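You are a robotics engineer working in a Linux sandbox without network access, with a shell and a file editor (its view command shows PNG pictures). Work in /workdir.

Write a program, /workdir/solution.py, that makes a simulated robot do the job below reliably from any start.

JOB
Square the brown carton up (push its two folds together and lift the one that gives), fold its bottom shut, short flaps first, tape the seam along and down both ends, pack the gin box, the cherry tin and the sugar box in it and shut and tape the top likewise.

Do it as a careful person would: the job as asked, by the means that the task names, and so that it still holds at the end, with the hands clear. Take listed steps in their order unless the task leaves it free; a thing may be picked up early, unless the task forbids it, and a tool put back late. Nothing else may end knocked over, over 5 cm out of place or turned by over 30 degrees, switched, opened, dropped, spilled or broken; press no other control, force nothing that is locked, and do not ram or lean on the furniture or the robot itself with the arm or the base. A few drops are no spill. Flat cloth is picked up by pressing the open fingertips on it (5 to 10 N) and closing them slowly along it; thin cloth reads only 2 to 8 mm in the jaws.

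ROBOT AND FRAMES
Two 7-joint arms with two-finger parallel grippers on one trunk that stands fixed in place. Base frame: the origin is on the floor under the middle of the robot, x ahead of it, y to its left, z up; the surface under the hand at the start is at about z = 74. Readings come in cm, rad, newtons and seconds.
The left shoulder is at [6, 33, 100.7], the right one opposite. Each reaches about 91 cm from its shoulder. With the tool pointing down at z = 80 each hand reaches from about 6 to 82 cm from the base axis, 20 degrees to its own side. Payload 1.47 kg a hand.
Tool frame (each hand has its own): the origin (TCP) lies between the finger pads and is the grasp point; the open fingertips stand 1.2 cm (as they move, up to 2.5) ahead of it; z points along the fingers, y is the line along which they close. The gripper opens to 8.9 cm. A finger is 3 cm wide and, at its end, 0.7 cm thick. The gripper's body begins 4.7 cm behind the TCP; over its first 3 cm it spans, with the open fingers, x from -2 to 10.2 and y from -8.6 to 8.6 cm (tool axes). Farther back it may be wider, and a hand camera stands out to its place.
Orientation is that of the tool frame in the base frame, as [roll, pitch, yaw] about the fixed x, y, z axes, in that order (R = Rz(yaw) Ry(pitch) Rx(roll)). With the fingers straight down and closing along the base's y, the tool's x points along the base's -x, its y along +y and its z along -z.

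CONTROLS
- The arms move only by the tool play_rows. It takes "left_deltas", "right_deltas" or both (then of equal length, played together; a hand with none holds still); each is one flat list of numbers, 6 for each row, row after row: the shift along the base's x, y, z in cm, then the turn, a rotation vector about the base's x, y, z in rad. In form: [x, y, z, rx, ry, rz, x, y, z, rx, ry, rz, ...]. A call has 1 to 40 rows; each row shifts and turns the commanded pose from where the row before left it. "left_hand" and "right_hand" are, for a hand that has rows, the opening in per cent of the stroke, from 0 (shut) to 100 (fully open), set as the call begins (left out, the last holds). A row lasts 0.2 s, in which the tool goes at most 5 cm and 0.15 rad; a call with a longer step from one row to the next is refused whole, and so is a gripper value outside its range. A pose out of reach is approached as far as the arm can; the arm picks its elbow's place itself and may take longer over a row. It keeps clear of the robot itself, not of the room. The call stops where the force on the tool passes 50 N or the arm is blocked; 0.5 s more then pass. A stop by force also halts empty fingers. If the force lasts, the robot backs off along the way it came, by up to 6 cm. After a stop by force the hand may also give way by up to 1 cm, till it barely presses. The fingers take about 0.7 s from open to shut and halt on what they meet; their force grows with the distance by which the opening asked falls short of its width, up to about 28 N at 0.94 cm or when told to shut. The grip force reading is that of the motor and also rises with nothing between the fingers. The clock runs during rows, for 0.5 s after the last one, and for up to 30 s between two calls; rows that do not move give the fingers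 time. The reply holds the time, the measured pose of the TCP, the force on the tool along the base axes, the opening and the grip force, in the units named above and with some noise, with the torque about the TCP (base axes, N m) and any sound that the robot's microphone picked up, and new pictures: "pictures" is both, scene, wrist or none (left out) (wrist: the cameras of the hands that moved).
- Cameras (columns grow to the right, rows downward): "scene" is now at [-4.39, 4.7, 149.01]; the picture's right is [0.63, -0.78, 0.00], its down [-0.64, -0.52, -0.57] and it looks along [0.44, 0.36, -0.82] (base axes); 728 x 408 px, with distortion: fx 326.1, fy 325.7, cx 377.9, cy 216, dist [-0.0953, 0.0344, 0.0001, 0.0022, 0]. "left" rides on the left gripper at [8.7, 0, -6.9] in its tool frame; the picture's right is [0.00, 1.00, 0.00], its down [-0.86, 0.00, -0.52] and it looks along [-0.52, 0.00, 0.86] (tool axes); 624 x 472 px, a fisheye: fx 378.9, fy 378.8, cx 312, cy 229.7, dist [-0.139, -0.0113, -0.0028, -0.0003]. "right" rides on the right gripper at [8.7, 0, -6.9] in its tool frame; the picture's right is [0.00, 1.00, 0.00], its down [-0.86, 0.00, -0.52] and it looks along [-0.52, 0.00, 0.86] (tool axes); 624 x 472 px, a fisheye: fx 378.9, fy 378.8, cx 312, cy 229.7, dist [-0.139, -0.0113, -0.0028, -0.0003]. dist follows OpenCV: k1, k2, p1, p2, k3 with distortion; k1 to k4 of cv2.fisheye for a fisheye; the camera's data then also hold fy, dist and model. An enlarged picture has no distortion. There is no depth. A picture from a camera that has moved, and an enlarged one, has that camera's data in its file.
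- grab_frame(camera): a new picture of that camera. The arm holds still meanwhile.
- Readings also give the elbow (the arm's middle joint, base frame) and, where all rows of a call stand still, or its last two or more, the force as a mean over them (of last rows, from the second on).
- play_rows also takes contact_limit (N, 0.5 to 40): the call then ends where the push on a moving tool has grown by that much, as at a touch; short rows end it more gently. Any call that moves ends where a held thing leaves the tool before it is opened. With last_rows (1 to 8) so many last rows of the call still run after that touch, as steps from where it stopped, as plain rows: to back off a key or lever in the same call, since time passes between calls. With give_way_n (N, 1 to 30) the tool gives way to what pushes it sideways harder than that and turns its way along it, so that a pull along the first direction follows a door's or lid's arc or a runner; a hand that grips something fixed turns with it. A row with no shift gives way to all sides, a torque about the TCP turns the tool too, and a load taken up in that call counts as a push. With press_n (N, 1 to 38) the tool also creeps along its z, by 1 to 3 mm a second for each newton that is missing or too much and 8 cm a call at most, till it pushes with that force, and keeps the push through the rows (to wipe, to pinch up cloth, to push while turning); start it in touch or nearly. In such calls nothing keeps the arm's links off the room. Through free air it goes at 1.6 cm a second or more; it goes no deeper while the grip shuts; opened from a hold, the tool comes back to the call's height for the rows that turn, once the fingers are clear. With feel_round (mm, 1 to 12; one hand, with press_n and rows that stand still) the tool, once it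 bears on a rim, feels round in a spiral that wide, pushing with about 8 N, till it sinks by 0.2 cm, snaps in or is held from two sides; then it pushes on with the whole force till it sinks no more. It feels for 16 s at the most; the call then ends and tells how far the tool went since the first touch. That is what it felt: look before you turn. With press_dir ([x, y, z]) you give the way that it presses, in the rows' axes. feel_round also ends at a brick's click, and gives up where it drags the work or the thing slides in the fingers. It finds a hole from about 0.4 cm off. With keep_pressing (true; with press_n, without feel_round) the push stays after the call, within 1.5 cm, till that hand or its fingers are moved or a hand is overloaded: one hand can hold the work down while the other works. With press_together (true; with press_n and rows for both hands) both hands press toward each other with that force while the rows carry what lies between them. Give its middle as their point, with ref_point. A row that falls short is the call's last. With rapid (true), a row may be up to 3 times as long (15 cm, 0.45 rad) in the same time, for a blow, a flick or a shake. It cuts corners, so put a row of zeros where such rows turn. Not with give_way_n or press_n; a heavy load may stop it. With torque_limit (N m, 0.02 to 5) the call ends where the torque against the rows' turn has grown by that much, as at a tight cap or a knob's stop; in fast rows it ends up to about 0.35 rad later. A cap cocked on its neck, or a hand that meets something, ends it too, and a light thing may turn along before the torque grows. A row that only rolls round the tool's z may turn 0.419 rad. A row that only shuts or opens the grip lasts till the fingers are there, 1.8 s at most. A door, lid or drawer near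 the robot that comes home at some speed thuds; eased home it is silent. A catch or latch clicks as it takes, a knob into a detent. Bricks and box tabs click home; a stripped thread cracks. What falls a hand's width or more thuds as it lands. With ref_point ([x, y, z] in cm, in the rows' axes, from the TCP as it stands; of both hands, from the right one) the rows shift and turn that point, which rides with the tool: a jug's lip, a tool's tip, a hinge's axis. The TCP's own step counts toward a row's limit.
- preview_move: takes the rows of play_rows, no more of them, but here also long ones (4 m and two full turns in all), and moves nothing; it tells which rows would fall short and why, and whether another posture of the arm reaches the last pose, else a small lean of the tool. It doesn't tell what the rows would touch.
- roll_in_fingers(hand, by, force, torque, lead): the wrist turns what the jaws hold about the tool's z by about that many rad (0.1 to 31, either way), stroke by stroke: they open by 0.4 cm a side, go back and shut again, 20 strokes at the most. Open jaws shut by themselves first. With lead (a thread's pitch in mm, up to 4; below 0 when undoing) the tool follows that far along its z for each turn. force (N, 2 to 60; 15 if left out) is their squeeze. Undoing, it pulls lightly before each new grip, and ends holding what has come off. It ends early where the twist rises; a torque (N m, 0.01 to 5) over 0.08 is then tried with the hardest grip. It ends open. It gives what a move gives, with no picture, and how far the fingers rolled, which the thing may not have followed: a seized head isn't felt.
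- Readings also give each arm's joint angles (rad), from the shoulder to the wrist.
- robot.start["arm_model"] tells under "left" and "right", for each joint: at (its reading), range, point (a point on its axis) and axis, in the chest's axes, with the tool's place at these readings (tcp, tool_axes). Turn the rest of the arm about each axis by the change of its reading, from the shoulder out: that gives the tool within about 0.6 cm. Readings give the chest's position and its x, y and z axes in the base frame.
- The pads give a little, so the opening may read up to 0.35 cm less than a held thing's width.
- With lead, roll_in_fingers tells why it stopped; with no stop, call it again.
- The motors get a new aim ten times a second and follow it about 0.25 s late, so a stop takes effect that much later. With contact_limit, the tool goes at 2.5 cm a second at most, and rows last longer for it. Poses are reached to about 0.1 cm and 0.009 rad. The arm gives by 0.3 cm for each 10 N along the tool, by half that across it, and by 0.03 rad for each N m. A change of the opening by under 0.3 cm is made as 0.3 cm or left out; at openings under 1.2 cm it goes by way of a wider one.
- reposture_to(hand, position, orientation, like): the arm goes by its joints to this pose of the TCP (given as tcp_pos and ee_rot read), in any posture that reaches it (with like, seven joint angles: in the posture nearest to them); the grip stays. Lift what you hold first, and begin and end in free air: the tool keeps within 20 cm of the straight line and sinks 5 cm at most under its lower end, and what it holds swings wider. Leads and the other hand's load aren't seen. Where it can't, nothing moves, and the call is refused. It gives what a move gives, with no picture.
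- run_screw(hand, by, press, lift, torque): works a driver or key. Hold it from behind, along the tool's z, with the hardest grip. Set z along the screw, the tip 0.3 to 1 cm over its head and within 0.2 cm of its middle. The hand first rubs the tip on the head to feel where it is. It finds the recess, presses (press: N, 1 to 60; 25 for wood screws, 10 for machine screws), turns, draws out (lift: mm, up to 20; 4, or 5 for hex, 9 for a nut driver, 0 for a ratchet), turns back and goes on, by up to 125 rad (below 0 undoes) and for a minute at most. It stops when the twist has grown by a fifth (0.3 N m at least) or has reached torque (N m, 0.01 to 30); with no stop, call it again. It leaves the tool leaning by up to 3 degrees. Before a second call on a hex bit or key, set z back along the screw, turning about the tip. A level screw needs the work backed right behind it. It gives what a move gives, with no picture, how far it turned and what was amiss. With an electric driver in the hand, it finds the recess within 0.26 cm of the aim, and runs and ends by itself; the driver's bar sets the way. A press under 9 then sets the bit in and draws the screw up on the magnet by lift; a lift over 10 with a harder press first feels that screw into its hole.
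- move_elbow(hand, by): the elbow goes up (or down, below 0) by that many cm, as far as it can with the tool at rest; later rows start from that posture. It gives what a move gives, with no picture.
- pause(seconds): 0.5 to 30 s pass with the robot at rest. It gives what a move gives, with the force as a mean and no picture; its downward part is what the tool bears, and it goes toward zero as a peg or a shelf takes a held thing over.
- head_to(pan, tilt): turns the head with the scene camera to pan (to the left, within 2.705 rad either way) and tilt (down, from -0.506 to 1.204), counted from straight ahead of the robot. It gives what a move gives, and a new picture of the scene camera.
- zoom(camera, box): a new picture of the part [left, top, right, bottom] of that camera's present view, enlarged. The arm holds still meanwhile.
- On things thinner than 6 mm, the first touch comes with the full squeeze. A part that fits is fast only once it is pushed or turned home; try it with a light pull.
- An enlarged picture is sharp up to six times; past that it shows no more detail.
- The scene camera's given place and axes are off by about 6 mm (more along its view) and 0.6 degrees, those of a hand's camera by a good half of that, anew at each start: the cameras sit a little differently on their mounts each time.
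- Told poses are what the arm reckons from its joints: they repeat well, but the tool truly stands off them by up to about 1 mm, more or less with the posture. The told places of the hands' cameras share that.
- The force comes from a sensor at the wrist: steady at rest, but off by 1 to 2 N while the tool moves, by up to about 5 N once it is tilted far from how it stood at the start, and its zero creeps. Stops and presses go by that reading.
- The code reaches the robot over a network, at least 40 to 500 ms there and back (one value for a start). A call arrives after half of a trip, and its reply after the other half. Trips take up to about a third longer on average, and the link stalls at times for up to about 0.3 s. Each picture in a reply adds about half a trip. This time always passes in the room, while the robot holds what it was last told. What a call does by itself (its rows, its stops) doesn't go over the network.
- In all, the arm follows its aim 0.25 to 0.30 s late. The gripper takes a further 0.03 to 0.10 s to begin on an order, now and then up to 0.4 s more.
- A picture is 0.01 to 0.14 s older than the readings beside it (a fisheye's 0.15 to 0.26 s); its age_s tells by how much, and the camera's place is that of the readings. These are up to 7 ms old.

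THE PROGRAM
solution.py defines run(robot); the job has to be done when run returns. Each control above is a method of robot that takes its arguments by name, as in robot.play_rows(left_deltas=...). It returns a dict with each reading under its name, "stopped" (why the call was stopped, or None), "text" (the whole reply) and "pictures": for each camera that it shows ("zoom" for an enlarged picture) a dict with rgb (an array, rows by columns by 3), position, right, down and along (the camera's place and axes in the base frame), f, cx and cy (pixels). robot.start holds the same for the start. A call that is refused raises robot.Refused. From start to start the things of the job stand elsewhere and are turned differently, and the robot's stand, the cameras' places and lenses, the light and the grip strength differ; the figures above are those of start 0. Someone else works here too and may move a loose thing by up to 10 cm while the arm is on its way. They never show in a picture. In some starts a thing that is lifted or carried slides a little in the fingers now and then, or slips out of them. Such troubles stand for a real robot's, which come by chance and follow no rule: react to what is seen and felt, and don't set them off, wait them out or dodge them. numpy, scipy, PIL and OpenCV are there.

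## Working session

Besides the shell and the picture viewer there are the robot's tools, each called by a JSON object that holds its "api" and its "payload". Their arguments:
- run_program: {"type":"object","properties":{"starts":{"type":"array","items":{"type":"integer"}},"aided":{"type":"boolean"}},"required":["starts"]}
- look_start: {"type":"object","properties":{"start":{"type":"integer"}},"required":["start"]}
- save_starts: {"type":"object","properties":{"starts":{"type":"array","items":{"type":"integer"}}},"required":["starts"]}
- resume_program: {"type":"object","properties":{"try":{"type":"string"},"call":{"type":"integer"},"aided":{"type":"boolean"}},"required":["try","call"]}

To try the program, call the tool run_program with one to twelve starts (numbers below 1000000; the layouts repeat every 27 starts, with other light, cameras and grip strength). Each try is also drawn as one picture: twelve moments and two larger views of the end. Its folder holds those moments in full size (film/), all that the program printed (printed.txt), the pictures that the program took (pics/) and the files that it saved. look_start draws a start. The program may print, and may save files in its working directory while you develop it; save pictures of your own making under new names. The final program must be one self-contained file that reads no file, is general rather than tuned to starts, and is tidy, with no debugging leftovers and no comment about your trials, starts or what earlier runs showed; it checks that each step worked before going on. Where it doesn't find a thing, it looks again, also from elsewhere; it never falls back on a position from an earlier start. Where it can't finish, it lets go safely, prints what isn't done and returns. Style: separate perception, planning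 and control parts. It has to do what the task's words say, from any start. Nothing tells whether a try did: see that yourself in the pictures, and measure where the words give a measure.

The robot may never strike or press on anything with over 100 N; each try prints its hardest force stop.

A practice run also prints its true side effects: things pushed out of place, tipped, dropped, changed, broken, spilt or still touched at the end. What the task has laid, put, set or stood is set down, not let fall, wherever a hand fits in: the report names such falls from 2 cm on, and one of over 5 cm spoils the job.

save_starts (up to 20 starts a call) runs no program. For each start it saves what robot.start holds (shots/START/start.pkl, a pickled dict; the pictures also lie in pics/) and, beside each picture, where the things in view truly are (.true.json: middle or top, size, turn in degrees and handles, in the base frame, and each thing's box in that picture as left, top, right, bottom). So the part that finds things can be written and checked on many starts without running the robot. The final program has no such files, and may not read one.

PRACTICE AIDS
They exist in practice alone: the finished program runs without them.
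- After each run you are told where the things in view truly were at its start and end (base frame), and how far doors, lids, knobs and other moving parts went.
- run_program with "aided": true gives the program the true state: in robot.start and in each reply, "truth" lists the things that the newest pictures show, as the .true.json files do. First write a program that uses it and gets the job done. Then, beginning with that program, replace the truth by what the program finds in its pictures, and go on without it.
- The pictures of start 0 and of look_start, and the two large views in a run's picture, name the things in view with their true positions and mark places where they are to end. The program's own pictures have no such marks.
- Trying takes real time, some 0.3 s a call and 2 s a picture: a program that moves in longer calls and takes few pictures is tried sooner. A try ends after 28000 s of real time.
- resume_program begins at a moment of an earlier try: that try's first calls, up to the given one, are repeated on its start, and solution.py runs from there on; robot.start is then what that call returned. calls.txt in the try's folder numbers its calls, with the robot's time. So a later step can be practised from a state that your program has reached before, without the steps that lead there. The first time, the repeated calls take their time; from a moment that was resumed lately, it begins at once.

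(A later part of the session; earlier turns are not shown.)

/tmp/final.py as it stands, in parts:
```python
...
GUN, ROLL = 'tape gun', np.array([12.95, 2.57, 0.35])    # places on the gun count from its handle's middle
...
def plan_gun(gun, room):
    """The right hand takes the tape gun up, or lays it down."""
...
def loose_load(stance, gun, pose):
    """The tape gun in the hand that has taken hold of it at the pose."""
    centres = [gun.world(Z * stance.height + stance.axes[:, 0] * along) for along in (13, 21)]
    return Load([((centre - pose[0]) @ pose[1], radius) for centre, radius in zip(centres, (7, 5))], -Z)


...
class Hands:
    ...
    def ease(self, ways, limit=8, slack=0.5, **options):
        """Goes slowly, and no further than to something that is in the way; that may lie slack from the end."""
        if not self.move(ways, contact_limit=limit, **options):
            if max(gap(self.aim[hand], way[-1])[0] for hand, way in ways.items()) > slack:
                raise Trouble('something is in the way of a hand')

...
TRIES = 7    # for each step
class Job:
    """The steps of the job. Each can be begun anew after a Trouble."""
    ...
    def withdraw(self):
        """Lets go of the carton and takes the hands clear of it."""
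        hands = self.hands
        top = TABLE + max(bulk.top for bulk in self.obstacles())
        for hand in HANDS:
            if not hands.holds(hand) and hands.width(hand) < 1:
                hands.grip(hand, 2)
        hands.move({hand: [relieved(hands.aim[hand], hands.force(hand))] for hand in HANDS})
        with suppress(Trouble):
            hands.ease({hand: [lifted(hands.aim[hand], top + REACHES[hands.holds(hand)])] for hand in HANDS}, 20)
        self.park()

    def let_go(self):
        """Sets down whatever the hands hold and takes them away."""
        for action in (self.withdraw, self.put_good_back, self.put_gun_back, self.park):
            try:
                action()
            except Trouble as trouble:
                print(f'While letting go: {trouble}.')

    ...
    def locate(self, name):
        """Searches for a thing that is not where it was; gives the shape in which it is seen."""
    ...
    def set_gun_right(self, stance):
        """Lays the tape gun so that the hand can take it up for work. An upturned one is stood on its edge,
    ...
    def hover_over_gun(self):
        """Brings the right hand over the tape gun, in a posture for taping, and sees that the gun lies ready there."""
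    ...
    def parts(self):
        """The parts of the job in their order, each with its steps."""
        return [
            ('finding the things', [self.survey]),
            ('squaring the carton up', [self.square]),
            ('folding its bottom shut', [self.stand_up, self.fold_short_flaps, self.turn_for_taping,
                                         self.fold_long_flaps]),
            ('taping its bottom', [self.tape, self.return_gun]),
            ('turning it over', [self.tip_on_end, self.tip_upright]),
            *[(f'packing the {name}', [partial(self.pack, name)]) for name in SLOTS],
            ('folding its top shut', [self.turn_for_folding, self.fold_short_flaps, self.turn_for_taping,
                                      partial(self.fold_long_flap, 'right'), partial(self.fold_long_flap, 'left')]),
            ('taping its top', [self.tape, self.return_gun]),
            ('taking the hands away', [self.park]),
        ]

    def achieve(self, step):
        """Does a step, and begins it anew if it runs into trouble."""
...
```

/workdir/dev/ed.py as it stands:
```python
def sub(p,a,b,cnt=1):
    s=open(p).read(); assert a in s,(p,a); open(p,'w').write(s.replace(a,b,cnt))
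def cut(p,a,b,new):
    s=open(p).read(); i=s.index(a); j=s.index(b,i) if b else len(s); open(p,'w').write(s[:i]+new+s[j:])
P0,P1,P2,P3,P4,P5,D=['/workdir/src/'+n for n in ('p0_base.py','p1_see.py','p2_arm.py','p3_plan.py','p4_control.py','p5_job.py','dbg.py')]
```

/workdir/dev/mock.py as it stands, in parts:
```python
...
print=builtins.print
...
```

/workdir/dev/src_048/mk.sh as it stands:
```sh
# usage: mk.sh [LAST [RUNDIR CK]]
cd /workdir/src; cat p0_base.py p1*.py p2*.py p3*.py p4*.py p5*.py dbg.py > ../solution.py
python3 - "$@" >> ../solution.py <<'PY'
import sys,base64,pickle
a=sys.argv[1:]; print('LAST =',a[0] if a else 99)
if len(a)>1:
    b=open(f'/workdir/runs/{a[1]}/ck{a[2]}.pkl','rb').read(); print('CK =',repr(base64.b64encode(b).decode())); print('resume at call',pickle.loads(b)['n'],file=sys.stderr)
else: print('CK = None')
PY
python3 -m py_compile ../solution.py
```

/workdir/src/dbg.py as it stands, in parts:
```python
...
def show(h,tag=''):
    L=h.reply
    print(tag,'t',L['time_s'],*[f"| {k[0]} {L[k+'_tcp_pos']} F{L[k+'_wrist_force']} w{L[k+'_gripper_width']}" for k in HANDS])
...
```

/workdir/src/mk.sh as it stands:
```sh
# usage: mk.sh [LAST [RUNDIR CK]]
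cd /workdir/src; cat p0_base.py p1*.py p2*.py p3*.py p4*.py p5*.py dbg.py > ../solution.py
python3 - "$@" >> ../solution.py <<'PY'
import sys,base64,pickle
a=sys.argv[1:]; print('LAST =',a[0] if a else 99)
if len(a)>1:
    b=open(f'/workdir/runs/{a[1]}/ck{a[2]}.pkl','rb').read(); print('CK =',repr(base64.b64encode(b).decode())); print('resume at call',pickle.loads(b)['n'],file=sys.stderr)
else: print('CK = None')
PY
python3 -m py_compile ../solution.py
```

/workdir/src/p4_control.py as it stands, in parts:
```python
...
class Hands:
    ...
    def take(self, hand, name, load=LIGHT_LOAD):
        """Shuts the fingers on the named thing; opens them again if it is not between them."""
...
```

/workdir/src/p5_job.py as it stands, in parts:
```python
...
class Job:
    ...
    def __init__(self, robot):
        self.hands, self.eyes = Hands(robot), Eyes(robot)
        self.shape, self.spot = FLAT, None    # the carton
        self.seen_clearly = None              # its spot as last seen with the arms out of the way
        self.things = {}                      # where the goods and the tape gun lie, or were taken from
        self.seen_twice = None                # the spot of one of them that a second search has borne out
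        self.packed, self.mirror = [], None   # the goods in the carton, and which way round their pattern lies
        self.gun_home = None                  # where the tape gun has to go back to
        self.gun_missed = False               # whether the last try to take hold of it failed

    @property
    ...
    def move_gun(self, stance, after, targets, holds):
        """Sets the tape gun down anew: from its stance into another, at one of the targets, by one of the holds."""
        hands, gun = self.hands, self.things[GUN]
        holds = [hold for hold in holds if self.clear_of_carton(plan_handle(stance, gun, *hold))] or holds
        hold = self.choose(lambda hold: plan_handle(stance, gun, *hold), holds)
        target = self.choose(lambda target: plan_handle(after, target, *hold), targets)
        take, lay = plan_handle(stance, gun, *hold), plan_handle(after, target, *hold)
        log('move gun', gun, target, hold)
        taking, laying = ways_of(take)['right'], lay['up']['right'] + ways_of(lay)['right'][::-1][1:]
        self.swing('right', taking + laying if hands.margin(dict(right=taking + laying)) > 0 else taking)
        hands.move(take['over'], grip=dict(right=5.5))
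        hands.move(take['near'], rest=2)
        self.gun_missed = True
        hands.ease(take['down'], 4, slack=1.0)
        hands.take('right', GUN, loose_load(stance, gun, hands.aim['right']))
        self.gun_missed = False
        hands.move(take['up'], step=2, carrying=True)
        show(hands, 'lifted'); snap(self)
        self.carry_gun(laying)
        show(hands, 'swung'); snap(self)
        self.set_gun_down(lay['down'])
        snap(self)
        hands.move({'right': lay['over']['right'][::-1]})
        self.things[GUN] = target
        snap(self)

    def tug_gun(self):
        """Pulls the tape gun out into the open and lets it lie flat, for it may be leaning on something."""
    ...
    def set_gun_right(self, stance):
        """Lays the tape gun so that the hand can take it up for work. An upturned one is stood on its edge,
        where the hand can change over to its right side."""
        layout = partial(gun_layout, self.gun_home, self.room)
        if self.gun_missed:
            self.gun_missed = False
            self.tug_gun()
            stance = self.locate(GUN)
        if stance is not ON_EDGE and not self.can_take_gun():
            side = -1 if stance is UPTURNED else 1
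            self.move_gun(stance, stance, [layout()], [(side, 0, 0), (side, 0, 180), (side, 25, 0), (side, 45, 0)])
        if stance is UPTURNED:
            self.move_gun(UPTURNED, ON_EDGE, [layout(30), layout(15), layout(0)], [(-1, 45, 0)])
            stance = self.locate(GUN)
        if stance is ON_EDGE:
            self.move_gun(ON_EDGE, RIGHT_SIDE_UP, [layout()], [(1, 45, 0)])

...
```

```bash
cd /workdir; cat src/p0_base.py; grep -n "^def \|^class " src/p3_plan.py
```

```text
"""Make up a flat carton, tape its bottom, pack three goods in it, and tape its top.

Parts: geometry, perception (pictures to poses), planning (poses and arm postures),
control (moves and touches) and the job's steps. Lengths in cm, forces in N, base frame.
"""
import re
from contextlib import suppress
from dataclasses import dataclass
from functools import partial
from itertools import cycle

import cv2
import numpy as np
from scipy import ndimage, optimize
from scipy.spatial.transform import Rotation

# ================================================================ geometry

X, Y, Z = np.eye(3)
HANDS = ('left', 'right')
TABLE = 74.0


class Trouble(Exception):
    """A step cannot be carried out, or did not work."""


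def unit(v):
    v = np.asarray(v, float)
    return v / np.linalg.norm(v)


def cos(degrees):
    return np.cos(np.radians(degrees))


def sin(degrees):
    return np.sin(np.radians(degrees))


def turn(axis, degrees):
    return Rotation.from_rotvec(unit(axis) * np.radians(degrees)).as_matrix()


def rotvec(matrix):
    return Rotation.from_matrix(matrix).as_rotvec()


def heading(degrees):
    return np.array([cos(degrees), sin(degrees), 0.0])


def bearing(v):
    return float(np.degrees(np.arctan2(v[1], v[0])))


def wrap(degrees, period=360.0):
    return (degrees + period / 2) % period - period / 2


def at_height(p, z):
    return np.array([p[0], p[1], z])


def frame(z, x):
    """Tool axes with the fingers along z and the camera's side toward x."""
    z = unit(z)
    x = unit(np.asarray(x, float) - z * np.dot(x, z))
    return np.column_stack([x, np.cross(z, x), z])


def shifted(pose, by):
    return pose[0] + by, pose[1]


def backed(pose, by):
    """The pose drawn back along its fingers."""
    return shifted(pose, -pose[1][:, 2] * by)


def between(a, b, share):
    spin = Rotation.from_rotvec(rotvec(b[1] @ a[1].T) * share).as_matrix()
    return a[0] + (b[0] - a[0]) * share, spin @ a[1]


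def gap(a, b):
    """Distance (cm) and angle (rad) between two poses."""
    return np.linalg.norm(b[0] - a[0]), np.linalg.norm(rotvec(b[1] @ a[1].T))


12:def ways_of(plan):
17:def both(pose, values):
22:def ahead(width):
27:def hand_points(pose, width):
39:def pointing(spot, hand, lean, pitch):
44:def outward(spot, hand, lean, pitch):
48:def touch(point, tool, width=0.0, x=0.0, y=0.0):
53:def stand(point, tool, width=0.0, y=0.0):
58:def raised(pose, rise, top):
65:class Swing:
73:def plan_swing(arm, pose, now, way, room, obstacles):
87:def plan_route(arm, pose, now, way, room, obstacles, stops):
101:def lifted(pose, top):
107:def relieved(pose, force):
113:def look_pose(points, room, bearing_of_camera, obstacles):
119:def plan_slide(spot, target, pitch):
130:def plan_square(shape, spot, pitch, sink=0.0):
163:def squeezed(angle):
168:def pushed(first, angle):
173:def squared_spot(shape, spot):
177:def plan_tip(shape, spot, target, pitch, angle):
196:def on_flap(shape, spot, hand, angle, radius, lift):
203:def flap_stages(pose, angles, back):
210:def plan_short_flaps(shape, spot, pitch, deepest):
217:def plan_long_flaps(shape, spot, pitch):
226:def plan_pin(shape, spot):
234:def plan_long_flap(shape, spot, hand, pitch, sink=0.0):
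246:def plan_turn(shape, spot, target, pitch):
257:def plan_hold(shape, spot, pitch):
276:def gun_axes(spot, lean):
282:def gun_give(axes):
287:def gun_pose(roller, axes):
294:class Mark:
308:def seam_track(shape, spot):
329:def plan_gun(gun, room):
339:def gun_layout(home, room, yaw=0):
344:def plan_handle(stance, gun, side, pitch, camera):
355:def plan_tug(gun, home, pitch, camera):
367:def loose_load(stance, gun, pose):
373:def plan_tape(shape, spot):
386:def hand_at_gun(gun):
390:def tape_targets(room, things):
399:def footprint(along, across):
403:def flat_target(spot, room, obstacles):
434:def hold_pose(name, spot, height=0.0):
441:def grasps(name, spot, obstacles, needed):
449:def plan_pick(name, grasp):
455:def slot(name, spot, mirror):
461:def plan_place(name, spot, mirror):
472:def plan_drag(name, spot, target, lean, pitch):
485:def drag_targets(name, spot, room, obstacles):
500:def clear_target(x, y, half, obstacles):
506:def folding_target(room, obstacles):
510:def packing_target(room, obstacles):
```

```bash
cd /workdir; sed -n 55,118p src/p3_plan.py; sed -n 252,402p src/p3_plan.py
```

```text
    return touch(point + Z * 1.5 * abs(tool[2, 0]), tool, width, y=y)


def raised(pose, rise, top):
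    """The pose raised by up to rise, toward having the fingers at the height top, and drawn in if it is far out."""
    by = np.clip(top - hand_points(pose, 4)[:, 2].min(), 0, rise)
    return shifted(pose, (Z - X * np.interp(pose[0][0], (48, 58), (0, 0.4))) * by)


@dataclass
class Swing:
    """A move by the joints, from the start pose to the end pose in the posture; margin is the room that it leaves."""
    margin: float
    start: tuple
    end: tuple
    posture: np.ndarray


def plan_swing(arm, pose, now, way, room, obstacles):
    """A swing to the start of the way: straight there if that is clear of the obstacles, else higher up."""
    top, options = TABLE + max(bulk.top for bulk in obstacles) + 6, []
    for rise in (0, 8, 16):
        start, end = raised(pose, rise, top), raised(way[0], rise, top)
        on_rise, q = arm.follow(now[None], [pose, start], room)
        on_way, on_swing, posture = arm.best_posture([end] + way, room, q[0], obstacles)
        lost = max(0.0, min(arm.margin(now[None], room)[0], 1) - on_rise[0]) if rise else 0.0
        options.append(Swing(min(on_way + 1, on_swing - lost), start, end, posture))
        if options[-1].margin > min(2.0, on_way):
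            break
    return max(options, key=lambda swing: swing.margin)


def plan_route(arm, pose, now, way, room, obstacles, stops):
    """One swing to the start of the way or, if that leaves more room, two by way of one of the stops."""
    route = [plan_swing(arm, pose, now, way, room, obstacles)]
    for stop in stops:
        least = min(swing.margin for swing in route)
        if least > 1:
            break
        out = plan_swing(arm, pose, now, [stop], room, obstacles)
        back = plan_swing(arm, stop, out.posture, way, room, obstacles)
        if min(out.margin, back.margin) > least + 0.7:
            route = [out, back]
    return route


def lifted(pose, top):
    """The pose raised till the fingers are at the height top: straight up, unless it is near the end of its reach."""
    rise = max(0.0, top - hand_points(pose, 4)[:, 2].min())
    return shifted(pose, (Z - X * np.interp(pose[0][0], (68, 76), (0, 0.7))) * rise)


def relieved(pose, force):
    """The pose moved a little away from what pushes on it from the side."""
    push = at_height(force, 0)
    return shifted(pose, unit(push) * 2 if np.linalg.norm(push) > 5 else 0)


def look_pose(points, room, bearing_of_camera, obstacles):
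    x, y, _ = np.mean(points, 0)
    height = max(29, 10 + max(bulk.top for bulk in obstacles))
    return np.array([np.clip(x, 35, 55), min(y, room.left - 16), TABLE + height]), frame(-Z, heading(bearing_of_camera))


    return dict(over=dict(right=[pose(0, 6)]), down=dict(right=[pose(0, 0)]),
                turn=dict(right=[pose(share, 0.5) for share in np.linspace(0, 1, 9)] + [pose(1, 0)]),
                up=dict(right=[pose(1, 6)]))


def plan_hold(shape, spot, pitch):
    """The left hand holds both long flaps down at the near end; later, the carton beside the seam."""
    def seam(height, width):
        tool = frame(pointing(spot, 'left', 0, pitch), spot.along)
        return stand(spot.world((-9.7, 0, shape.top + height)), tool, width)

    def side(height):
        tool = frame(pointing(spot, 'left', 27, pitch / 2), spot.along)
        return stand(spot.world((-1, 6.2, shape.top + height)), tool, y=-0.6)
    return dict(over=dict(left=[seam(9, 6)]), down=dict(left=[seam(5.5, 6), seam(2, 6)]), shut=dict(left=[seam(0, 4)]),
                lift=dict(left=[seam(3, 4)]), aside=dict(left=[side(3), side(0.6)]), up=dict(left=[side(8)]))


GRASP, GRASP_AXES = np.array([4.4, 0, -0.2]), frame((1, 0, -1), (1, 0, 1))    # the hand, from the gun's handle
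GUN_LOAD = Load([((centre - GRASP) @ GRASP_AXES, radius)
                 for centre, radius in (((13, 2.6, 0), 5.5), ((22, -2.5, 0), 3.5))], Z @ GRASP_AXES)
ROLLER, ROLLER_RADIUS = np.array([23.6, -3.3, -0.25]), 1.1    # once the gun has settled in the fingers


def gun_axes(spot, lean):
    """The gun nose down over the seam, with its handle leaning toward the robot."""
    nose = spot.along * sin(lean) - Z * cos(lean)
    return np.column_stack([nose, np.cross(nose, spot.across), -spot.across])


def gun_give(axes):
    """How far the roller gives way (cm) for each newton on it."""
    return axes @ np.diag([0.03, 0.22, 0.22]) @ axes.T


def gun_pose(roller, axes):
    """The hand's pose that has the roller at its place; a leaning gun sags under its own weight."""
    sag = -0.7 * axes[2, 1] * axes[:, 1]
    return roller - sag + axes @ (GRASP - ROLLER), axes @ GRASP_AXES


@dataclass
class Mark:
    """A place on the roller's way: the card's point and normal, the gun's axes and how hard it presses."""
    point: np.ndarray
    normal: np.ndarray
    axes: np.ndarray
    force: float

    def hovering(self, off, by=np.zeros(3)):
        return gun_pose(self.point + self.normal * (ROLLER_RADIUS + off) + by, self.axes)

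    def pressing(self, error):
        return self.hovering(0, error - gun_give(self.axes) @ self.normal * self.force)


def seam_track(shape, spot):
    """The roller's way up the far wall, along the seam and down the near wall, where the gun tilts to cut."""
    end = LONG + SKIN
    tail = 4.8 if shape.other_flaps == SHUT else 5.4    # the second strip has to stop short of the first

    def mark(along, depth, slope, lean, force):
        return Mark(spot.world((along, 0, shape.top - depth)), spot.along * cos(slope) + Z * sin(slope),
                    gun_axes(spot, lean), force)
    return dict(far_wall=[mark(end, depth, 0, 7, 4.5) for depth in (tail, 3, 0.9)],
                far_edge=[mark(end - 0.15, 0.3, 30, 8, 4.7), mark(end - 0.25, 0.15, 60, 10, 5)],
                start=[mark(end - 0.6, 0, 90, 12, 6), mark(9.5, 0, 90, 12, 8), mark(6.5, 0, 90, 12, 8)],
                seam=[mark(3, 0, 90, 20, 6), mark(-2, 0, 90, 32, 5.5), mark(-7, 0, 90, 44, 5.5),
                      mark(1 - end, 0, 90, 50, 5.5)],
                near_edge=[mark(0.6 - end, 0, 105, 50, 5), mark(-0.15 - end, 0.6, 110, 50, 4.5),
                           mark(-0.1 - end, 0.75, 135, 50, 4.5), mark(-0.6 - end, 0.4, 180, 50, 0),
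                           mark(-0.3 - end, 1.2, 180, 50, 0)],
                near_wall=[mark(-end, depth, 180, 50, 5) for depth in (1.2, 2.4, 3.7, tail)],
                cut=[mark(-end, tail - 0.2, 180, lean, 3.2) for lean in (45, 42, 39, 36, 33)]
                + [mark(-end, 4.4, 180, lean, 4.3) for lean in (42, 37, 32, 28)])


def plan_gun(gun, room):
    """The right hand takes the tape gun up, or lays it down."""
    def stage(*heights):
        axes = np.column_stack([gun.along, gun.across, Z]) @ GRASP_AXES
        return dict(right=[(gun.world(GRASP + Z * (2.9 + height)), axes) for height in heights])
    high = shifted(stage(22)['right'][0], X * min(0, room.back - 20 - gun.world(GRASP)[0]))
    return dict(over=dict(right=[high] + stage(10)['right']), near=stage(6), down=stage(0.7),
                up=dict(right=stage(3, 10)['right'] + [high]))


def gun_layout(home, room, yaw=0):
    """A place near the tape gun's own that leaves the hand room behind it."""
    return Spot(min(home.x + 4, 58, room.back - 29), home.y + 1 - 12 * sin(yaw), yaw)


def plan_handle(stance, gun, side, pitch, camera):
    """The right hand takes hold of the tape gun close behind its head, or lets go of it: from its right side (1)
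    or its wrong side (-1), pitched toward its nose, with the camera turned from the nose by so many degrees."""
    axes = turn(Z, gun.yaw) @ stance.axes @ np.diag([1, side, side])
    pose = (gun.world(Z * stance.height) + axes @ (np.interp(pitch, (0, 25), (3, 4)), 0, 0.2),
            axes @ turn(Y, -pitch) @ frame(-Z, heading(camera)))
    stages = dict(over=[shifted(backed(pose, 10), Z * 8), backed(pose, 10)], near=[backed(pose, 6)], down=[pose],
                  up=[(at_height(pose[0], TABLE + 29), pose[1])])
    return {name: dict(right=way) for name, way in stages.items()}


def plan_tug(gun, home, pitch, camera):
    """The right hand takes hold of the tape gun's handle, however that is rolled, and pulls the roll toward
    the free side of its own place. If the gun stands on a narrow side, the hand then topples it."""
    way = home.world((13, 5, 0)) - gun.world((13, 0, 0))
    tool = turn(gun.across, -pitch) @ frame(-Z, heading(gun.yaw + camera))
    down = gun.world((-1, 0, 3.4)), tool
    pulled = shifted(down, way * min(1, 9 / np.linalg.norm(way)) + Z * 0.4)
    stages = dict(over=[shifted(backed(down, 9), Z * 9), backed(down, 9)], down=[down], pull=[pulled],
                  topple=[(pulled[0] + Z * 1.5, turn(gun.along, 40 * np.sign(gun.along[0])) @ tool)])
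    return {name: dict(right=way) for name, way in stages.items()}


def loose_load(stance, gun, pose):
    """The tape gun in the hand that has taken hold of it at the pose."""
    centres = [gun.world(Z * stance.height + stance.axes[:, 0] * along) for along in (13, 21)]
    return Load([((centre - pose[0]) @ pose[1], radius) for centre, radius in zip(centres, (7, 5))], -Z)


def plan_tape(shape, spot):
    """The right hand carries the tape gun over the carton, from beside it and back to there."""
    track = seam_track(shape, spot)
    first, last, aside = track['far_wall'][0], track['cut'][2], spot.across * -15
    beside = first.point - first.normal * 3 + aside + Z * 12
    main_marks = track['start'][0], *track['seam'][::3], track['near_wall'][-1], last
    stages = dict(slanted=[gun_pose(beside, track['near_wall'][0].axes)], upright=[gun_pose(beside, first.axes)],
                  above=[first.hovering(2, Z * 8)], enter=[first.hovering(1.5, Z * 4), first.hovering(1.0)],
                  tape=[mark.hovering(0) for mark in main_marks],
                  leave=[last.hovering(2.5), last.hovering(2.5, Z * 11), last.hovering(-10, aside + Z * 12)])
    return {name: dict(right=way) for name, way in stages.items()}


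def hand_at_gun(gun):
    return Bulk(Spot(*gun.world((-3, 0, 0))[:2], gun.yaw), (12, 6.5), 30)


def tape_targets(room, things):
    """Places for taping, the likeliest first: far from the robot the seam has to point at the right shoulder's side."""
    obstacles = bulks(things) + [hand_at_gun(things[GUN])]
    x = max(room.front + 11.5, min(50, room.back - 20))
    y, yaw = np.interp(x, (42, 54, 62), (10, 4, -4)), (51 - x) * 1.2
    targets = [Spot(x, y + dy, yaw + swing) for dy in (0, -3, 3, -6, 6, 9, 12) for swing in (0, -8, 8)]
    return [t for t in targets if clearance(t.world(footprint(LONG, SHORT)), obstacles) > 3] or targets


def footprint(along, across):
    return np.array([(x, y, 0.5) for x in np.linspace(-along, along, 14) for y in np.linspace(-across, across, 21)])
```

```bash
cd /workdir; cat > /tmp/e.py <<'EOF'
exec(open('/workdir/dev/ed.py').read())
sub(P5,"""        self.gun_missed = False               # whether the last try to take hold of it failed""",
"""        self.gun_misses = 0                   # how often in a row the hand has failed to take hold of it""")
sub(P5,"""        self.gun_missed = True
        hands.ease(take['down'], 4, slack=1.0)
        hands.take('right', GUN, loose_load(stance, gun, hands.aim['right']))
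        self.gun_missed = False
""","""        self.gun_misses += 1
        hands.ease(take['down'], 4, slack=1.0)
        hands.take('right', GUN, loose_load(stance, gun, hands.aim['right']))
        self.gun_misses = 0
""")
sub(P5,"""        if self.gun_missed:
            self.gun_missed = False
            self.tug_gun()
""","""        if self.gun_misses > 1:
            self.gun_misses = 1
            self.tug_gun()
""")
sub(P5,"""        self.gun_missed = True
        hands.ease(plan['down'], 5, slack=1.0)
""","""        self.gun_misses += 1
        hands.ease(plan['down'], 5, slack=1.0)
""")
sub(P5,"""        self.gun_missed = False
        show(hands, 'gripped')""","""        self.gun_misses = 0
        show(hands, 'gripped')""")
sub(P5,"""        hands = self.hands
        self.hover_over_gun()
        plan = plan_gun(self.things[GUN], self.room)""","""        hands = self.hands
        if self.gun_misses > 1:
            self.set_gun_right(self.locate(GUN))
        self.hover_over_gun()
        plan = plan_gun(self.things[GUN], self.room)""")
sub(P5,"""            ('taping its bottom', [self.tape, self.return_gun]),
""","""            ('taping its bottom', [self.tape]),
            ('laying the tape gun aside', [self.return_gun]),
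""")
sub(P5,"""            ('taping its top', [self.tape, self.return_gun]),
""","""            ('taping its top', [self.tape]),
            ('putting the tape gun back', [self.return_gun]),
""")
sub(P5,"""            except Trouble as trouble:
                if attempt == TRIES:""","""            except (Trouble, self.hands.robot.Refused) as trouble:
                if attempt == TRIES:""")
EOF
python3 /tmp/e.py
cat > src/p6_run.py <<'EOF'

def run(robot):
    job = Job(robot)
    parts = job.parts()
    undone = [name for name, _ in parts]
    for name, steps in parts:
        try:
            for step in steps:
                job.achieve(step)
            undone.remove(name)
        except Exception as trouble:
            print(f'Giving up {name}: {trouble}.')
            job.let_go()
            if steps != [job.return_gun]:
                break
    print(f'Not done: {"; ".join(undone)}.' if undone else 'The carton is packed, and taped at its bottom and its top.')
EOF
python3 src/final.py /tmp/final.py; sh src/mk.sh; timeout 550 python3 dev/mock.py 3 2>&1 | tail -8
```

```text
2221 lines; long: []
    ~~~~~~~~~~~~~~~~~~~^^
  File "/workdir/solution.py", line 1984, in hover_over_gun
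    if self.sight('right', GUN):
       ~~~~~~~~~~^^^^^^^^^^^^^^
  File "/workdir/dev/mock.py", line 86, in sight
    px=View(pic).project(job.things[name].world(SHAPES[name].points)); ins=((px>0)&(px<(624,400))).all(1).mean()
       ~~~~^^^^^
TypeError: View.__init__() missing 2 required positional arguments: 'fix' and 'edges'
```

```bash
cd /workdir; cat src/p1_see.py
```

```text
# ================================================================ perception

class View:
    """A picture with its camera. fix (shift, turn; in the mount's axes) corrects the camera's told place;
    edges are the x of the table's front edge and the y of its left one."""

    def __init__(self, picture, fix, edges, mount=None):
        self.rgb = cv2.GaussianBlur(picture['rgb'].astype(np.float32), (0, 0), 0.7)
        axes = np.array([picture[k] for k in ('right', 'down', 'along')], float).T
        self.mount = axes if mount is None else mount
        self.place = np.array(picture['position'], float) + self.mount @ fix[:3]
        self.axes = Rotation.from_rotvec(self.mount @ fix[3:]).as_matrix() @ axes
        self.focal = np.array([picture['f'], picture.get('fy', picture['f'])])
        self.middle = np.array([picture['cx'], picture['cy']]) - 0.5
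        self.dist, self.fisheye = picture.get('dist'), picture.get('model') == 'fisheye'
        self.front, left = edges
        table = plane(self.front + np.arange(2, 47, 0.5), left - np.arange(2, 81, 0.5), TABLE)
        self.grey = table_grey(self.colours(table))

    def project(self, points):
        x, y, z = np.moveaxis((np.asarray(points, float) - self.place) @ self.axes, -1, 0)
        k = self.dist
        if self.fisheye:
            r = np.hypot(x, y) + 1e-9
            t = np.arctan2(r, z)
            scale = np.where(t < 1.0, t * np.polyval([k[3], k[2], k[1], k[0], 1], t * t), 9) / r
            u, v = x * scale, y * scale
        else:
            u, v = x / np.maximum(z, 1e-3), y / np.maximum(z, 1e-3)
            if k is not None:
                r2 = u * u + v * v
                g = np.polyval([k[4], k[1], k[0], 1], r2)
                u, v = (u * g + 2 * k[2] * u * v + k[3] * (r2 + 2 * u * u),
                        v * g + k[2] * (r2 + 2 * v * v) + 2 * k[3] * u * v)
        return np.stack([u, v], -1) * self.focal + self.middle

    def at_level(self, points, z):
        """Where the lines of sight through the points reach the height z."""
        sight = points - self.place
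        return self.place + sight * ((z - self.place[2]) / sight[..., 2:])

    def colours(self, points):
        """The colours at a grid of points; NaN outside the picture."""
        pixels = np.clip(self.project(points), -9, 9999).astype(np.float32)
        return cv2.remap(self.rgb, pixels[..., 0], pixels[..., 1], cv2.INTER_LINEAR, borderValue=(np.nan,) * 3)


def plane(xs, ys, z):
    return np.stack([*np.meshgrid(xs, ys, indexing='ij'), np.full((len(xs), len(ys)), z)], -1)


def table_grey(colours):
    """The table's colour: the commonest of the nearly colourless ones."""
    c = colours.reshape(-1, 3)
    c = c[np.isfinite(c[:, 0])]
    c = c[(c.min(1) > 0.72 * c.max(1)) & (c.max(1) > 40) & (c.max(1) < 215)]
    if len(c) < 50:
        return np.full(3, 110.0)
    return np.median(c, 0)


def shades(colours, grey):
    """Hue (degrees), saturation and brightness, all against the table's grey."""
    return np.moveaxis(cv2.cvtColor(np.nan_to_num(colours / grey).astype(np.float32), cv2.COLOR_RGB2HSV), -1, 0)


def block(size, centre):
    signs = np.array([[i, j, k] for i in (-1, 1) for j in (-1, 1) for k in (-1, 1)])
    return np.asarray(centre, float) + signs * np.asarray(size) / 2


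def drum(radius, height, centre):
    return np.array([centre + heading(a) * radius + Z * s * height / 2 for a in range(0, 360, 18) for s in (-1, 1)])


@dataclass
class Spot:
    """Where a thing stands on the table; its own x axis points along yaw (degrees)."""
    x: float
    y: float
    yaw: float

    @property
    def foot(self):
        return np.array([self.x, self.y, TABLE])

    @property
    def along(self):
        return heading(self.yaw)

    @property
    def across(self):
        return heading(self.yaw + 90)

    def world(self, points):
        return self.foot + np.asarray(points, float) @ np.array([self.along, self.across, Z])

    def local(self, points):
        return (points - self.foot) @ np.array([self.along, self.across, Z]).T

    def toward(self, other, share):
        return Spot(self.x + (other.x - self.x) * share, self.y + (other.y - self.y) * share,
                    self.yaw + (other.yaw - self.yaw) * share)

    def distance(self, other):
        return float(np.hypot(self.x - other.x, self.y - other.y))


@dataclass
class Shape:
    """A thing's convex parts in its own frame, and its colours: (hue from, hue to, saturation from, to)."""
    parts: list
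    colours: list
    period: float = 180.0

    @property
    def points(self):
        return np.vstack(self.parts)

    def likeness(self, colours, grey):
        """From 1 where a pixel has the thing's colour to -1 where it has not; 0 where it is too dark to tell."""
        hue, saturation, value = shades(colours, grey)
        like = np.full(hue.shape, -1.0, np.float32)
        for low, high, pale, deep in self.colours:
            inside = ((high - low) / 2 - np.abs(wrap(hue - (low + high) / 2))) / 4
            like = np.maximum(like, np.minimum.reduce([inside, (saturation / pale - 1) * 2, (deep - saturation) * 20]))
        return np.minimum(like, 1) * np.clip((value - 0.22) / 0.15, 0, 1)


class Gun(Shape):
    """The tape gun in one of its stances: with its axes, and its handle's middle that high over the table."""

    def __init__(self, axes, height, parts):
        super().__init__([part @ axes.T + Z * height for part in parts], [TAPE, RED], 360)
        self.axes, self.height = axes, height


CARD, TAPE, RED = (18, 48, 0.24, 0.85), (20, 45, 0.56, 2), (-20, 14, 0.4, 2)
GOODS = {'gin box': (12.5, 5.5, 3.4), 'sugar box': (8.5, 5.0, 3.5), 'cherry tin': (5.6, 5.6, 4.0)}
GUN, ROLL = 'tape gun', np.array([12.95, 2.57, 0.35])    # places on the gun count from its handle's middle
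HUB, HUB_RADIUS = np.array([12.95, 2.57, 2.75]), 3.4     # the top of the roll's hub
GUN_PARTS = [drum(5.3, 4.8, ROLL), block((13, 2.0, 3.0), (0.3, 0, 0))]
RIGHT_SIDE_UP = Gun(np.eye(3), 2.9, GUN_PARTS)
ON_EDGE = Gun(turn(Y, 48) @ turn(X, -90), 16.7, GUN_PARTS)    # standing on its roll and its roller
# On the gun's wrong side, a steel plate hides all but the handle and a segment of the roll.
UPTURNED = Gun(turn(X, 180), 2.8, [GUN_PARTS[0][GUN_PARTS[0][:, 1] > 3.3], block((11.6, 2.0, 3.0), (-0.4, 0, 0))])
SHAPES = {
    'gin box': Shape([block(GOODS['gin box'], Z * 1.7)], [(80, 190, 0.09, 2), (42, 84, 0.2, 2)]),
    'sugar box': Shape([block(GOODS['sugar box'], Z * 1.75)], [(205, 250, 0.2, 2)]),
    'cherry tin': Shape([drum(2.8, 4.0, Z * 2)], [(-35, 20, 0.18, 2), (14, 45, 0.3, 2)], 1),
    GUN: RIGHT_SIDE_UP,
}

FOLD, WALL = 20.0, 16.0                           # from the flat carton's middle to each fold; a short wall's length
LONG, SHORT, FLAP, SKIN = 12.2, 8.2, 8.0, 0.18    # middle to the end and side walls, a flap, half the card
SHORT_HINGE, LONG_HINGE = 4.7, 5.1                # from the carton's middle toward an open end
# Where the carton's long axis, short axis and the end being worked on point, as seen from its spot.
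LYING, CROSSWISE = np.array([Y, -Z, -X]).T, np.array([Y, -X, Z]).T
LENGTHWISE, ON_END = np.eye(3), np.array([Z, Y, -X]).T
# How far an end's flaps are bent inward: the left and the right short one, the left and the right long one.
OPEN, SHORTS_FOLDED, ONE_LONG_FOLDED = (0, 0, 0, 0), (90, 90, 0, 0), (90, 90, 0, 49)
FOLDED, SHUT = (90, 90, 49, 49), (90, 90, 90, 90)


class Sleeve(Shape):
    """The carton before it is square, with its short walls raised by the angle. Its spot is where it would lie flat."""

    def __init__(self, angle):
        rise = WALL * np.array([0, -cos(angle), sin(angle)])
        wall = block((26.1, 2 * FOLD - WALL, 0.35), (0, WALL / 2, 0.28))
        super().__init__([np.vstack([wall, wall + rise])], [CARD])
        self.angle = angle


FLAT = Sleeve(2)


class Carton(Shape):
    """The squared carton in a stance, with the flaps of the end being worked on and those of its other end."""

    def __init__(self, stance, flaps, other_flaps):
        parts = [block((2 * (LONG + SKIN), 2 * (SHORT + SKIN), 2 * LONG_HINGE), np.zeros(3))]
        walls = [(X * side * LONG, Y * SHORT, SHORT_HINGE) for side in (1, -1)]
        walls += [(Y * side * SHORT, X * LONG, LONG_HINGE) for side in (1, -1)]
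        for end, angles in ((Z, flaps), (-Z, other_flaps)):
            for (wall, edge, hinge), angle in zip(walls, angles):
                out = unit(wall)
                reach, face = end * cos(angle) - out * sin(angle), end * sin(angle) + out * cos(angle)
                parts.append(wall + end * hinge + reach * FLAP / 2
                             + block((2, FLAP, 2 * SKIN), np.zeros(3)) @ np.array([edge, reach, face]))
        parts = [part @ stance.T for part in parts]
        self.height = -min(part[:, 2].min() for part in parts)
        super().__init__([part + Z * self.height for part in parts], [CARD])
        self.stance, self.flaps, self.other_flaps = stance, flaps, other_flaps
        self.half = np.abs(stance) @ (LONG, SHORT, LONG_HINGE)
        self.top = self.height + LONG_HINGE + SKIN    # of the shut flaps

    def middle(self, spot):
        return spot.foot + Z * self.height

    def with_flaps(self, flaps):
        return Carton(self.stance, flaps, self.other_flaps)


class Outline:
    """Compares a shape's outline with what one picture shows round a spot."""

    def __init__(self, view, shape, near, reach, hidden):
        points = shape.points
        self.shape, self.view, self.eye = shape, view, view.place
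        self.middle = near.world((points.min(0) + points.max(0)) / 2)
        self.axes = frame(self.middle - self.eye, Y if abs(unit(self.middle - self.eye)[1]) < 0.8 else X)
        self.depth = np.linalg.norm(self.middle - self.eye)
        half = 0.62 * np.linalg.norm(np.ptp(points, axis=0)) + reach
        self.size = 280
        self.scale = self.size / 2 / half
        steps = (np.arange(self.size) - self.size / 2) / self.scale
        self.grid = self.middle + steps[None, :, None] * self.axes[:, 0] + steps[:, None, None] * self.axes[:, 1]
        colours = view.colours(self.grid)
        self.like = shape.likeness(colours, view.grey)
        discs = np.zeros(self.like.shape, np.uint8)
        for centre, radius in zip(hidden.centres, hidden.radii) if hidden else ():
            depth = (centre - self.eye) @ self.axes[:, 2]
            if radius < depth < self.depth:
                cv2.circle(discs, tuple(self.pixels(centre).astype(int).tolist()),
                           int(radius * self.scale * self.depth / depth), 1, -1)
        self.hidden = ((discs > 0) & (self.like < 0)) | np.isnan(colours[..., 0])
        floor = view.at_level(self.grid, TABLE)[..., 0] < view.front - 1
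        self.like[self.hidden | (floor & (self.like > 0))] = 0

    def pixels(self, points):
        p = (points - self.eye) @ self.axes
        return p[..., :2] / np.maximum(p[..., 2:], 1.0) * self.depth * self.scale + self.size / 2

    def mask(self, spot):
        mask = np.zeros(self.like.shape, np.uint8)
        for part in self.shape.parts:
            hull = cv2.convexHull((self.pixels(spot.world(part)) * 16).round().astype(np.int32))
            cv2.fillConvexPoly(mask, hull, 255, cv2.LINE_AA, 4)
        return mask

    def score(self, spot):
        return float(self.mask(spot).ravel() @ self.like.ravel()) / 255 / self.scale ** 2

    def quality(self, spot):
        """The share of the outline's inside that has the thing's colour, less that of a rim round it."""
        mask = self.mask(spot) > 127
        rim = ndimage.binary_dilation(mask, iterations=max(2, int(self.scale))) & ~ndimage.binary_dilation(mask)
        seen = np.abs(self.like) > 0.3
        if (mask & seen).sum() < 0.3 * mask.sum() or not (rim & seen).any():
            return 0.0
        return float((self.like[mask & seen] > 0).mean() - 0.5 * (self.like[rim & seen] > 0).mean())

    def best_shift(self, spot, reach):
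        """The spot moved, by up to reach, to where its outline holds most of the thing's colour."""
        mask = (self.mask(spot) / 255).astype(np.float32)
        sums = cv2.filter2D(self.like, -1, mask, anchor=(self.size // 2,) * 2, borderType=cv2.BORDER_CONSTANT)
        moves = (self.view.at_level(self.grid, self.middle[2]) - self.middle)[..., :2]
        sums[np.linalg.norm(moves, axis=-1) > reach] = -np.inf
        dx, dy = moves[np.unravel_index(np.argmax(sums), sums.shape)]
        return Spot(spot.x + dx, spot.y + dy, spot.yaw)


@dataclass
class Match:
    shape: Shape
    spot: Spot
    quality: float    # 1 where the outline fits perfectly
    cover: float      # how much of the picture it explains
    hidden: float     # the share of the outline that is behind the arms or outside the picture
    kept: float       # the cover at the spot where the search began, as a share of that at this one

    def weight(self):
        return self.cover * (1 + self.quality)


def fit(view, shape, near, reach, swing, hidden=None):
    """The spot within reach (cm) and swing (degrees) of near at which the shape explains the view best."""
    wide, swing = Outline(view, shape, near, reach, hidden), min(swing, shape.period / 2)
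    spot = max((wide.best_shift(Spot(near.x, near.y, near.yaw + a), reach)
                for a in np.linspace(-swing, swing, 2 * int(swing / 9) + 1)), key=wide.score)
    for scale in (1.0, 0.3):
        outline, start = Outline(view, shape, spot, 2.0, hidden), np.array([spot.x, spot.y, spot.yaw])
        simplex = start + np.vstack([np.zeros(3), np.diag([1, 1, 5])]) * scale
        spot = Spot(*optimize.minimize(lambda v: -outline.score(Spot(*v)), start, method='Nelder-Mead',
                                       options=dict(initial_simplex=simplex, xatol=0.02, fatol=0.01)).x)
    return Match(shape, spot, outline.quality(spot), cover=outline.score(spot) / outline.depth ** 2,
                 hidden=np.average(outline.hidden, weights=outline.mask(spot) + 1e-6),
                 kept=wide.score(near) / max(wide.score(spot), 1))


def share_seen(view, name, spot, height):
    """The share of a good's top that shows its colours, if it stands at the spot, that high over the table."""
    length, width, tall = GOODS[name]
    top = plane(np.linspace(-0.35, 0.35, 12) * length, np.linspace(-0.35, 0.35, 12) * width, height + tall)
    colours = Shape([], SHAPES[name].colours[:1])
    return float((colours.likeness(view.colours(spot.world(top)), view.grey) > 0).mean())


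def taped_share(view, shape, spot):
    """The shares of the seam, and of the near wall just under it, that are deeper in colour than the card beside."""
    def share(track):
        points = spot.world([[(along, across, z) for across in (-6, -5, 5, 6, -1, 0, 1)] for along, z in track])
        saturation = shades(view.colours(points), view.grey)[1]
        log('tape contrast', np.median(saturation[:, 4:], 1) - np.median(saturation[:, :4], 1))
        return float((np.median(saturation[:, 4:], 1) - np.median(saturation[:, :4], 1) > 0.08).mean())
    return (share([(along, shape.top) for along in range(-11, 12, 2)]),
            share([(-LONG - SKIN, shape.top - depth) for depth in (1.5, 2.2, 2.9, 3.6)]))


def hub_offset(view, handle, axes):
    """How far off (cm) the red hub in the tape roll is seen, if the gun in the hand has this handle place and axes."""
    rims = np.array([[HUB + heading(angle) * (HUB_RADIUS + off) for angle in range(0, 360, 10)]
                     for off in (-0.9, -0.3, 0.3, 0.9)])

    def contrast(offset):
        red, green, blue = np.moveaxis(view.colours(handle + (rims + offset) @ axes.T), -1, 0)
        yellow = (green - blue) / (red + 5)
        return np.nansum(yellow[2:] - yellow[:2])
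    rough = max((np.array([x, 0, z]) for x in np.arange(-3, 3.1, 0.5) for z in np.arange(-5, 2.1, 0.5)), key=contrast)
    return optimize.minimize(lambda offset: -contrast(offset), rough, method='Nelder-Mead',
                             options=dict(initial_simplex=rough + 0.4 * np.eye(4, 3), xatol=0.02)).x


@dataclass
class Room:
    front: float     # x of the table's front edge
    left: float      # y of the table's left edge; the window stands just beyond it
    leaflet: Spot    # the middle of the foot of the leaflet, which stands at the back

    @property
    def back(self):
        return self.leaflet.x - LEAFLET * abs(sin(self.leaflet.yaw))


LEAFLET = 22.0    # half its width


def largest(mask):
    labels = ndimage.label(mask)[0]
    return labels == 1 + np.argmax(np.bincount(labels.ravel(), minlength=2)[1:])


def find_room(view):
    """The table's front and left edges and the foot of the leaflet, from the head camera."""
    xs, ys = np.arange(12, 112, 0.25), np.arange(-40, 75, 0.25)
    _, saturation, value = shades(view.colours(plane(xs, ys, TABLE)), view.grey)
    table = largest(ndimage.binary_opening((saturation < 0.14) & (value > 0.72) & (value < 1.45), iterations=2))
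    if table.sum() < 15000:
        raise Trouble('the table is not to be seen')
    front = float(np.percentile(xs[table.argmax(0)][table.any(0)], 25))
    rows = table[(xs > front + 2) & (xs < front + 45)]
    left = float(np.percentile(ys[::-1][rows[:, ::-1].argmax(1)][rows.any(1)], 75))
    paper = (saturation < 0.25) & (value > 1.4) & (xs[:, None] > front + 25) & (ys < left - 6) & (ys > left - 80)
    paper = largest(ndimage.binary_opening(paper))
    if paper.sum() < 600:
        raise Trouble('the back of the table is not to be seen')
    edge = np.column_stack([xs[paper.argmax(0)], ys])[paper.any(0)]

    def foot(yaw):
        depth = edge @ heading(yaw)[:2]
        return edge[depth < np.percentile(depth, 5) + 0.6]
    yaw = max(range(-30, 31), key=lambda yaw: len(foot(yaw)))
    return Room(front, left, Spot(*(foot(yaw).min(0) + foot(yaw).max(0)) / 2, yaw))


def search(view, shape, xs, ys):
    """Where, within the given stretch of the table, the shape's main part shows best by its main colour."""
    part = shape.parts[0]
    size, middle = np.ptp(part, axis=0), part.mean(0)
    xs, ys = np.arange(*xs, 0.4), np.arange(*ys, 0.4)
    like = Shape([part], shape.colours[:1]).likeness(view.colours(plane(xs, ys, TABLE + middle[2])), view.grey)
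    like = ndimage.gaussian_filter(like, size[:2].min() / 0.4 / 3, mode='constant', cval=-1)
    i, j = np.unravel_index(np.argmax(like), like.shape)
    return Spot(xs[i] - middle[0], ys[j] - middle[1], 0.0)


def middle_of(name, spot):
    return spot.world(SHAPES[name].points.mean(0))


def search_handle(view, room):
    """The middle and the line of the reddest bar on the table."""
    xs, ys = np.arange(room.front - 12, room.front + 55, 0.5), np.arange(room.left - 100, room.left - 20, 0.5)
    red = np.nan_to_num(view.colours(plane(xs, ys, TABLE + 3)) / view.grey) @ (1, -2, 1)
    offsets, yaws, sums = plane(*[np.arange(-7, 7.1, 0.5)] * 2, 0), range(0, 180, 10), []
    for yaw in yaws:
        along, across = np.abs(offsets @ heading(yaw)), np.abs(offsets @ heading(yaw + 90))
        bar, sides = (along < 5.5) & (across < 1), (along < 5.5) & (across > 2.3) & (across < 3.5)
        sums.append(cv2.filter2D(red, -1, bar / bar.sum() - sides / sides.sum()))
    k, i, j = np.unravel_index(np.argmax(sums), np.shape(sums))
    return Spot(xs[i], ys[j], yaws[k])


def find_thing(view, name, room, further=0):
    """Searches for the tape gun, which may lie any way round; or for a good, on the left or so much further in."""
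    if name == GUN:
        bar = search_handle(view, room)
        ways_round = [Spot(bar.x, bar.y, wrap(bar.yaw + half_turn)) for half_turn in (0, 180)]
        on_table = [spot for spot in ways_round if spot.world(X * 10)[0] > room.front] or ways_round
        return max((fit(view, shape, spot, 3, 10) for shape in (SHAPES[GUN], UPTURNED) for spot in on_table),
                   key=lambda match: match.cover)
    near = search(view, SHAPES[name], (room.front, room.front + 50), (room.left - 42 - further, room.left))
    return fit(view, SHAPES[name], near, 6, 90)


def calibrate(sightings):
    """The cameras' mount errors, from (camera, view, thing, point) sightings of the same things."""
    cameras, things = ('scene',) + HANDS, sorted({s[2] for s in sightings})
    spread = np.array([[0.6] * 3 + [0.011] * 3] + [[0.3] * 3 + [0.006] * 3] * 2)

    def misses(v):
        fixes, places = v[:18].reshape(3, 6) * spread, v[18:].reshape(-1, 2)
        out = []
        for camera, view, thing, point in sightings:
            fix = fixes[cameras.index(camera)]
            eye = view.place + view.mount @ fix[:3]
            ray = Rotation.from_rotvec(view.mount @ fix[3:]).apply(point - view.place)
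            miss = ((eye + ray * (point[2] - eye[2]) / ray[2])[:2] - places[things.index(thing)]) / 0.15
            out.append(miss / (1 + miss @ miss / 4) ** 0.25)
        return np.concatenate(out + [v[:18]])

    first = {thing: point[:2] for _, _, thing, point in sightings}
    found = optimize.least_squares(misses, np.concatenate([np.zeros(18)] + [first[thing] for thing in things]))
    return dict(zip(cameras, found.x[:18].reshape(3, 6) * spread))


class Eyes:
    """Takes pictures, with the cameras' mount errors taken out."""

    def __init__(self, robot):
        self.robot = robot
        self.fix = {camera: np.zeros(6) for camera in ('scene',) + HANDS}
        self.wide, self.edges = None, (38.0, 46.0)    # till the table has been found
        self.head_poses = cycle([(0.2, 0.9), (0.4, 0.8), (0.0, 1.0)])

    def turn_head(self):
        """Points the head at the table, each time a little differently."""
        pan, tilt = next(self.head_poses)
        self.wide = self.robot.head_to(pan=pan, tilt=tilt)['pictures']['scene']

    def head(self, points=None):
        """What the head camera sees now; enlarged round the points, if any are given."""
        if points is None:
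            self.wide = self.robot.grab_frame(camera='scene')['pictures']['scene']
        wide = View(self.wide, self.fix['scene'], self.edges)
        if points is None:
            return wide
        pixels = np.clip(wide.project(points), 0, wide.rgb.shape[1::-1])
        box = [int(v) for v in (*pixels.min(0), *pixels.max(0))]
        zoom = self.robot.zoom(camera='scene', box=box)['pictures']['zoom']
        return View(zoom, self.fix['scene'], self.edges, wide.mount)

    def wrist(self, hand):
        return View(self.robot.grab_frame(camera=hand)['pictures'][hand], self.fix[hand], self.edges)
```

```bash
cd /workdir; sed -i 's/px=View(pic).project/px=View(pic,np.zeros(6),(38,46)).project/' dev/mock.py; grep -n "View(" dev/mock.py; timeout 550 python3 dev/mock.py 3 2>&1 | tail -5
```

```text
86:        px=View(pic,np.zeros(6),(38,46)).project(job.things[name].world(SHAPES[name].points)); ins=((px>0)&(px<(624,400))).all(1).mean()
    P=hand_points(s.fk(h),s.w[h]); s.low('things',clearance(P,bulks(T))+1)
  File "/workdir/solution.py", line 763, in hand_points
    parts += [block((breadth, 1.3, 3), (0, side * (width / 2 + 0.65), ahead(width) - 2.4)) for breadth in (1, 3)]
                                                   ~~~~~~^~~
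TypeError: unsupported operand type(s) for /: 'tuple' and 'int'
```

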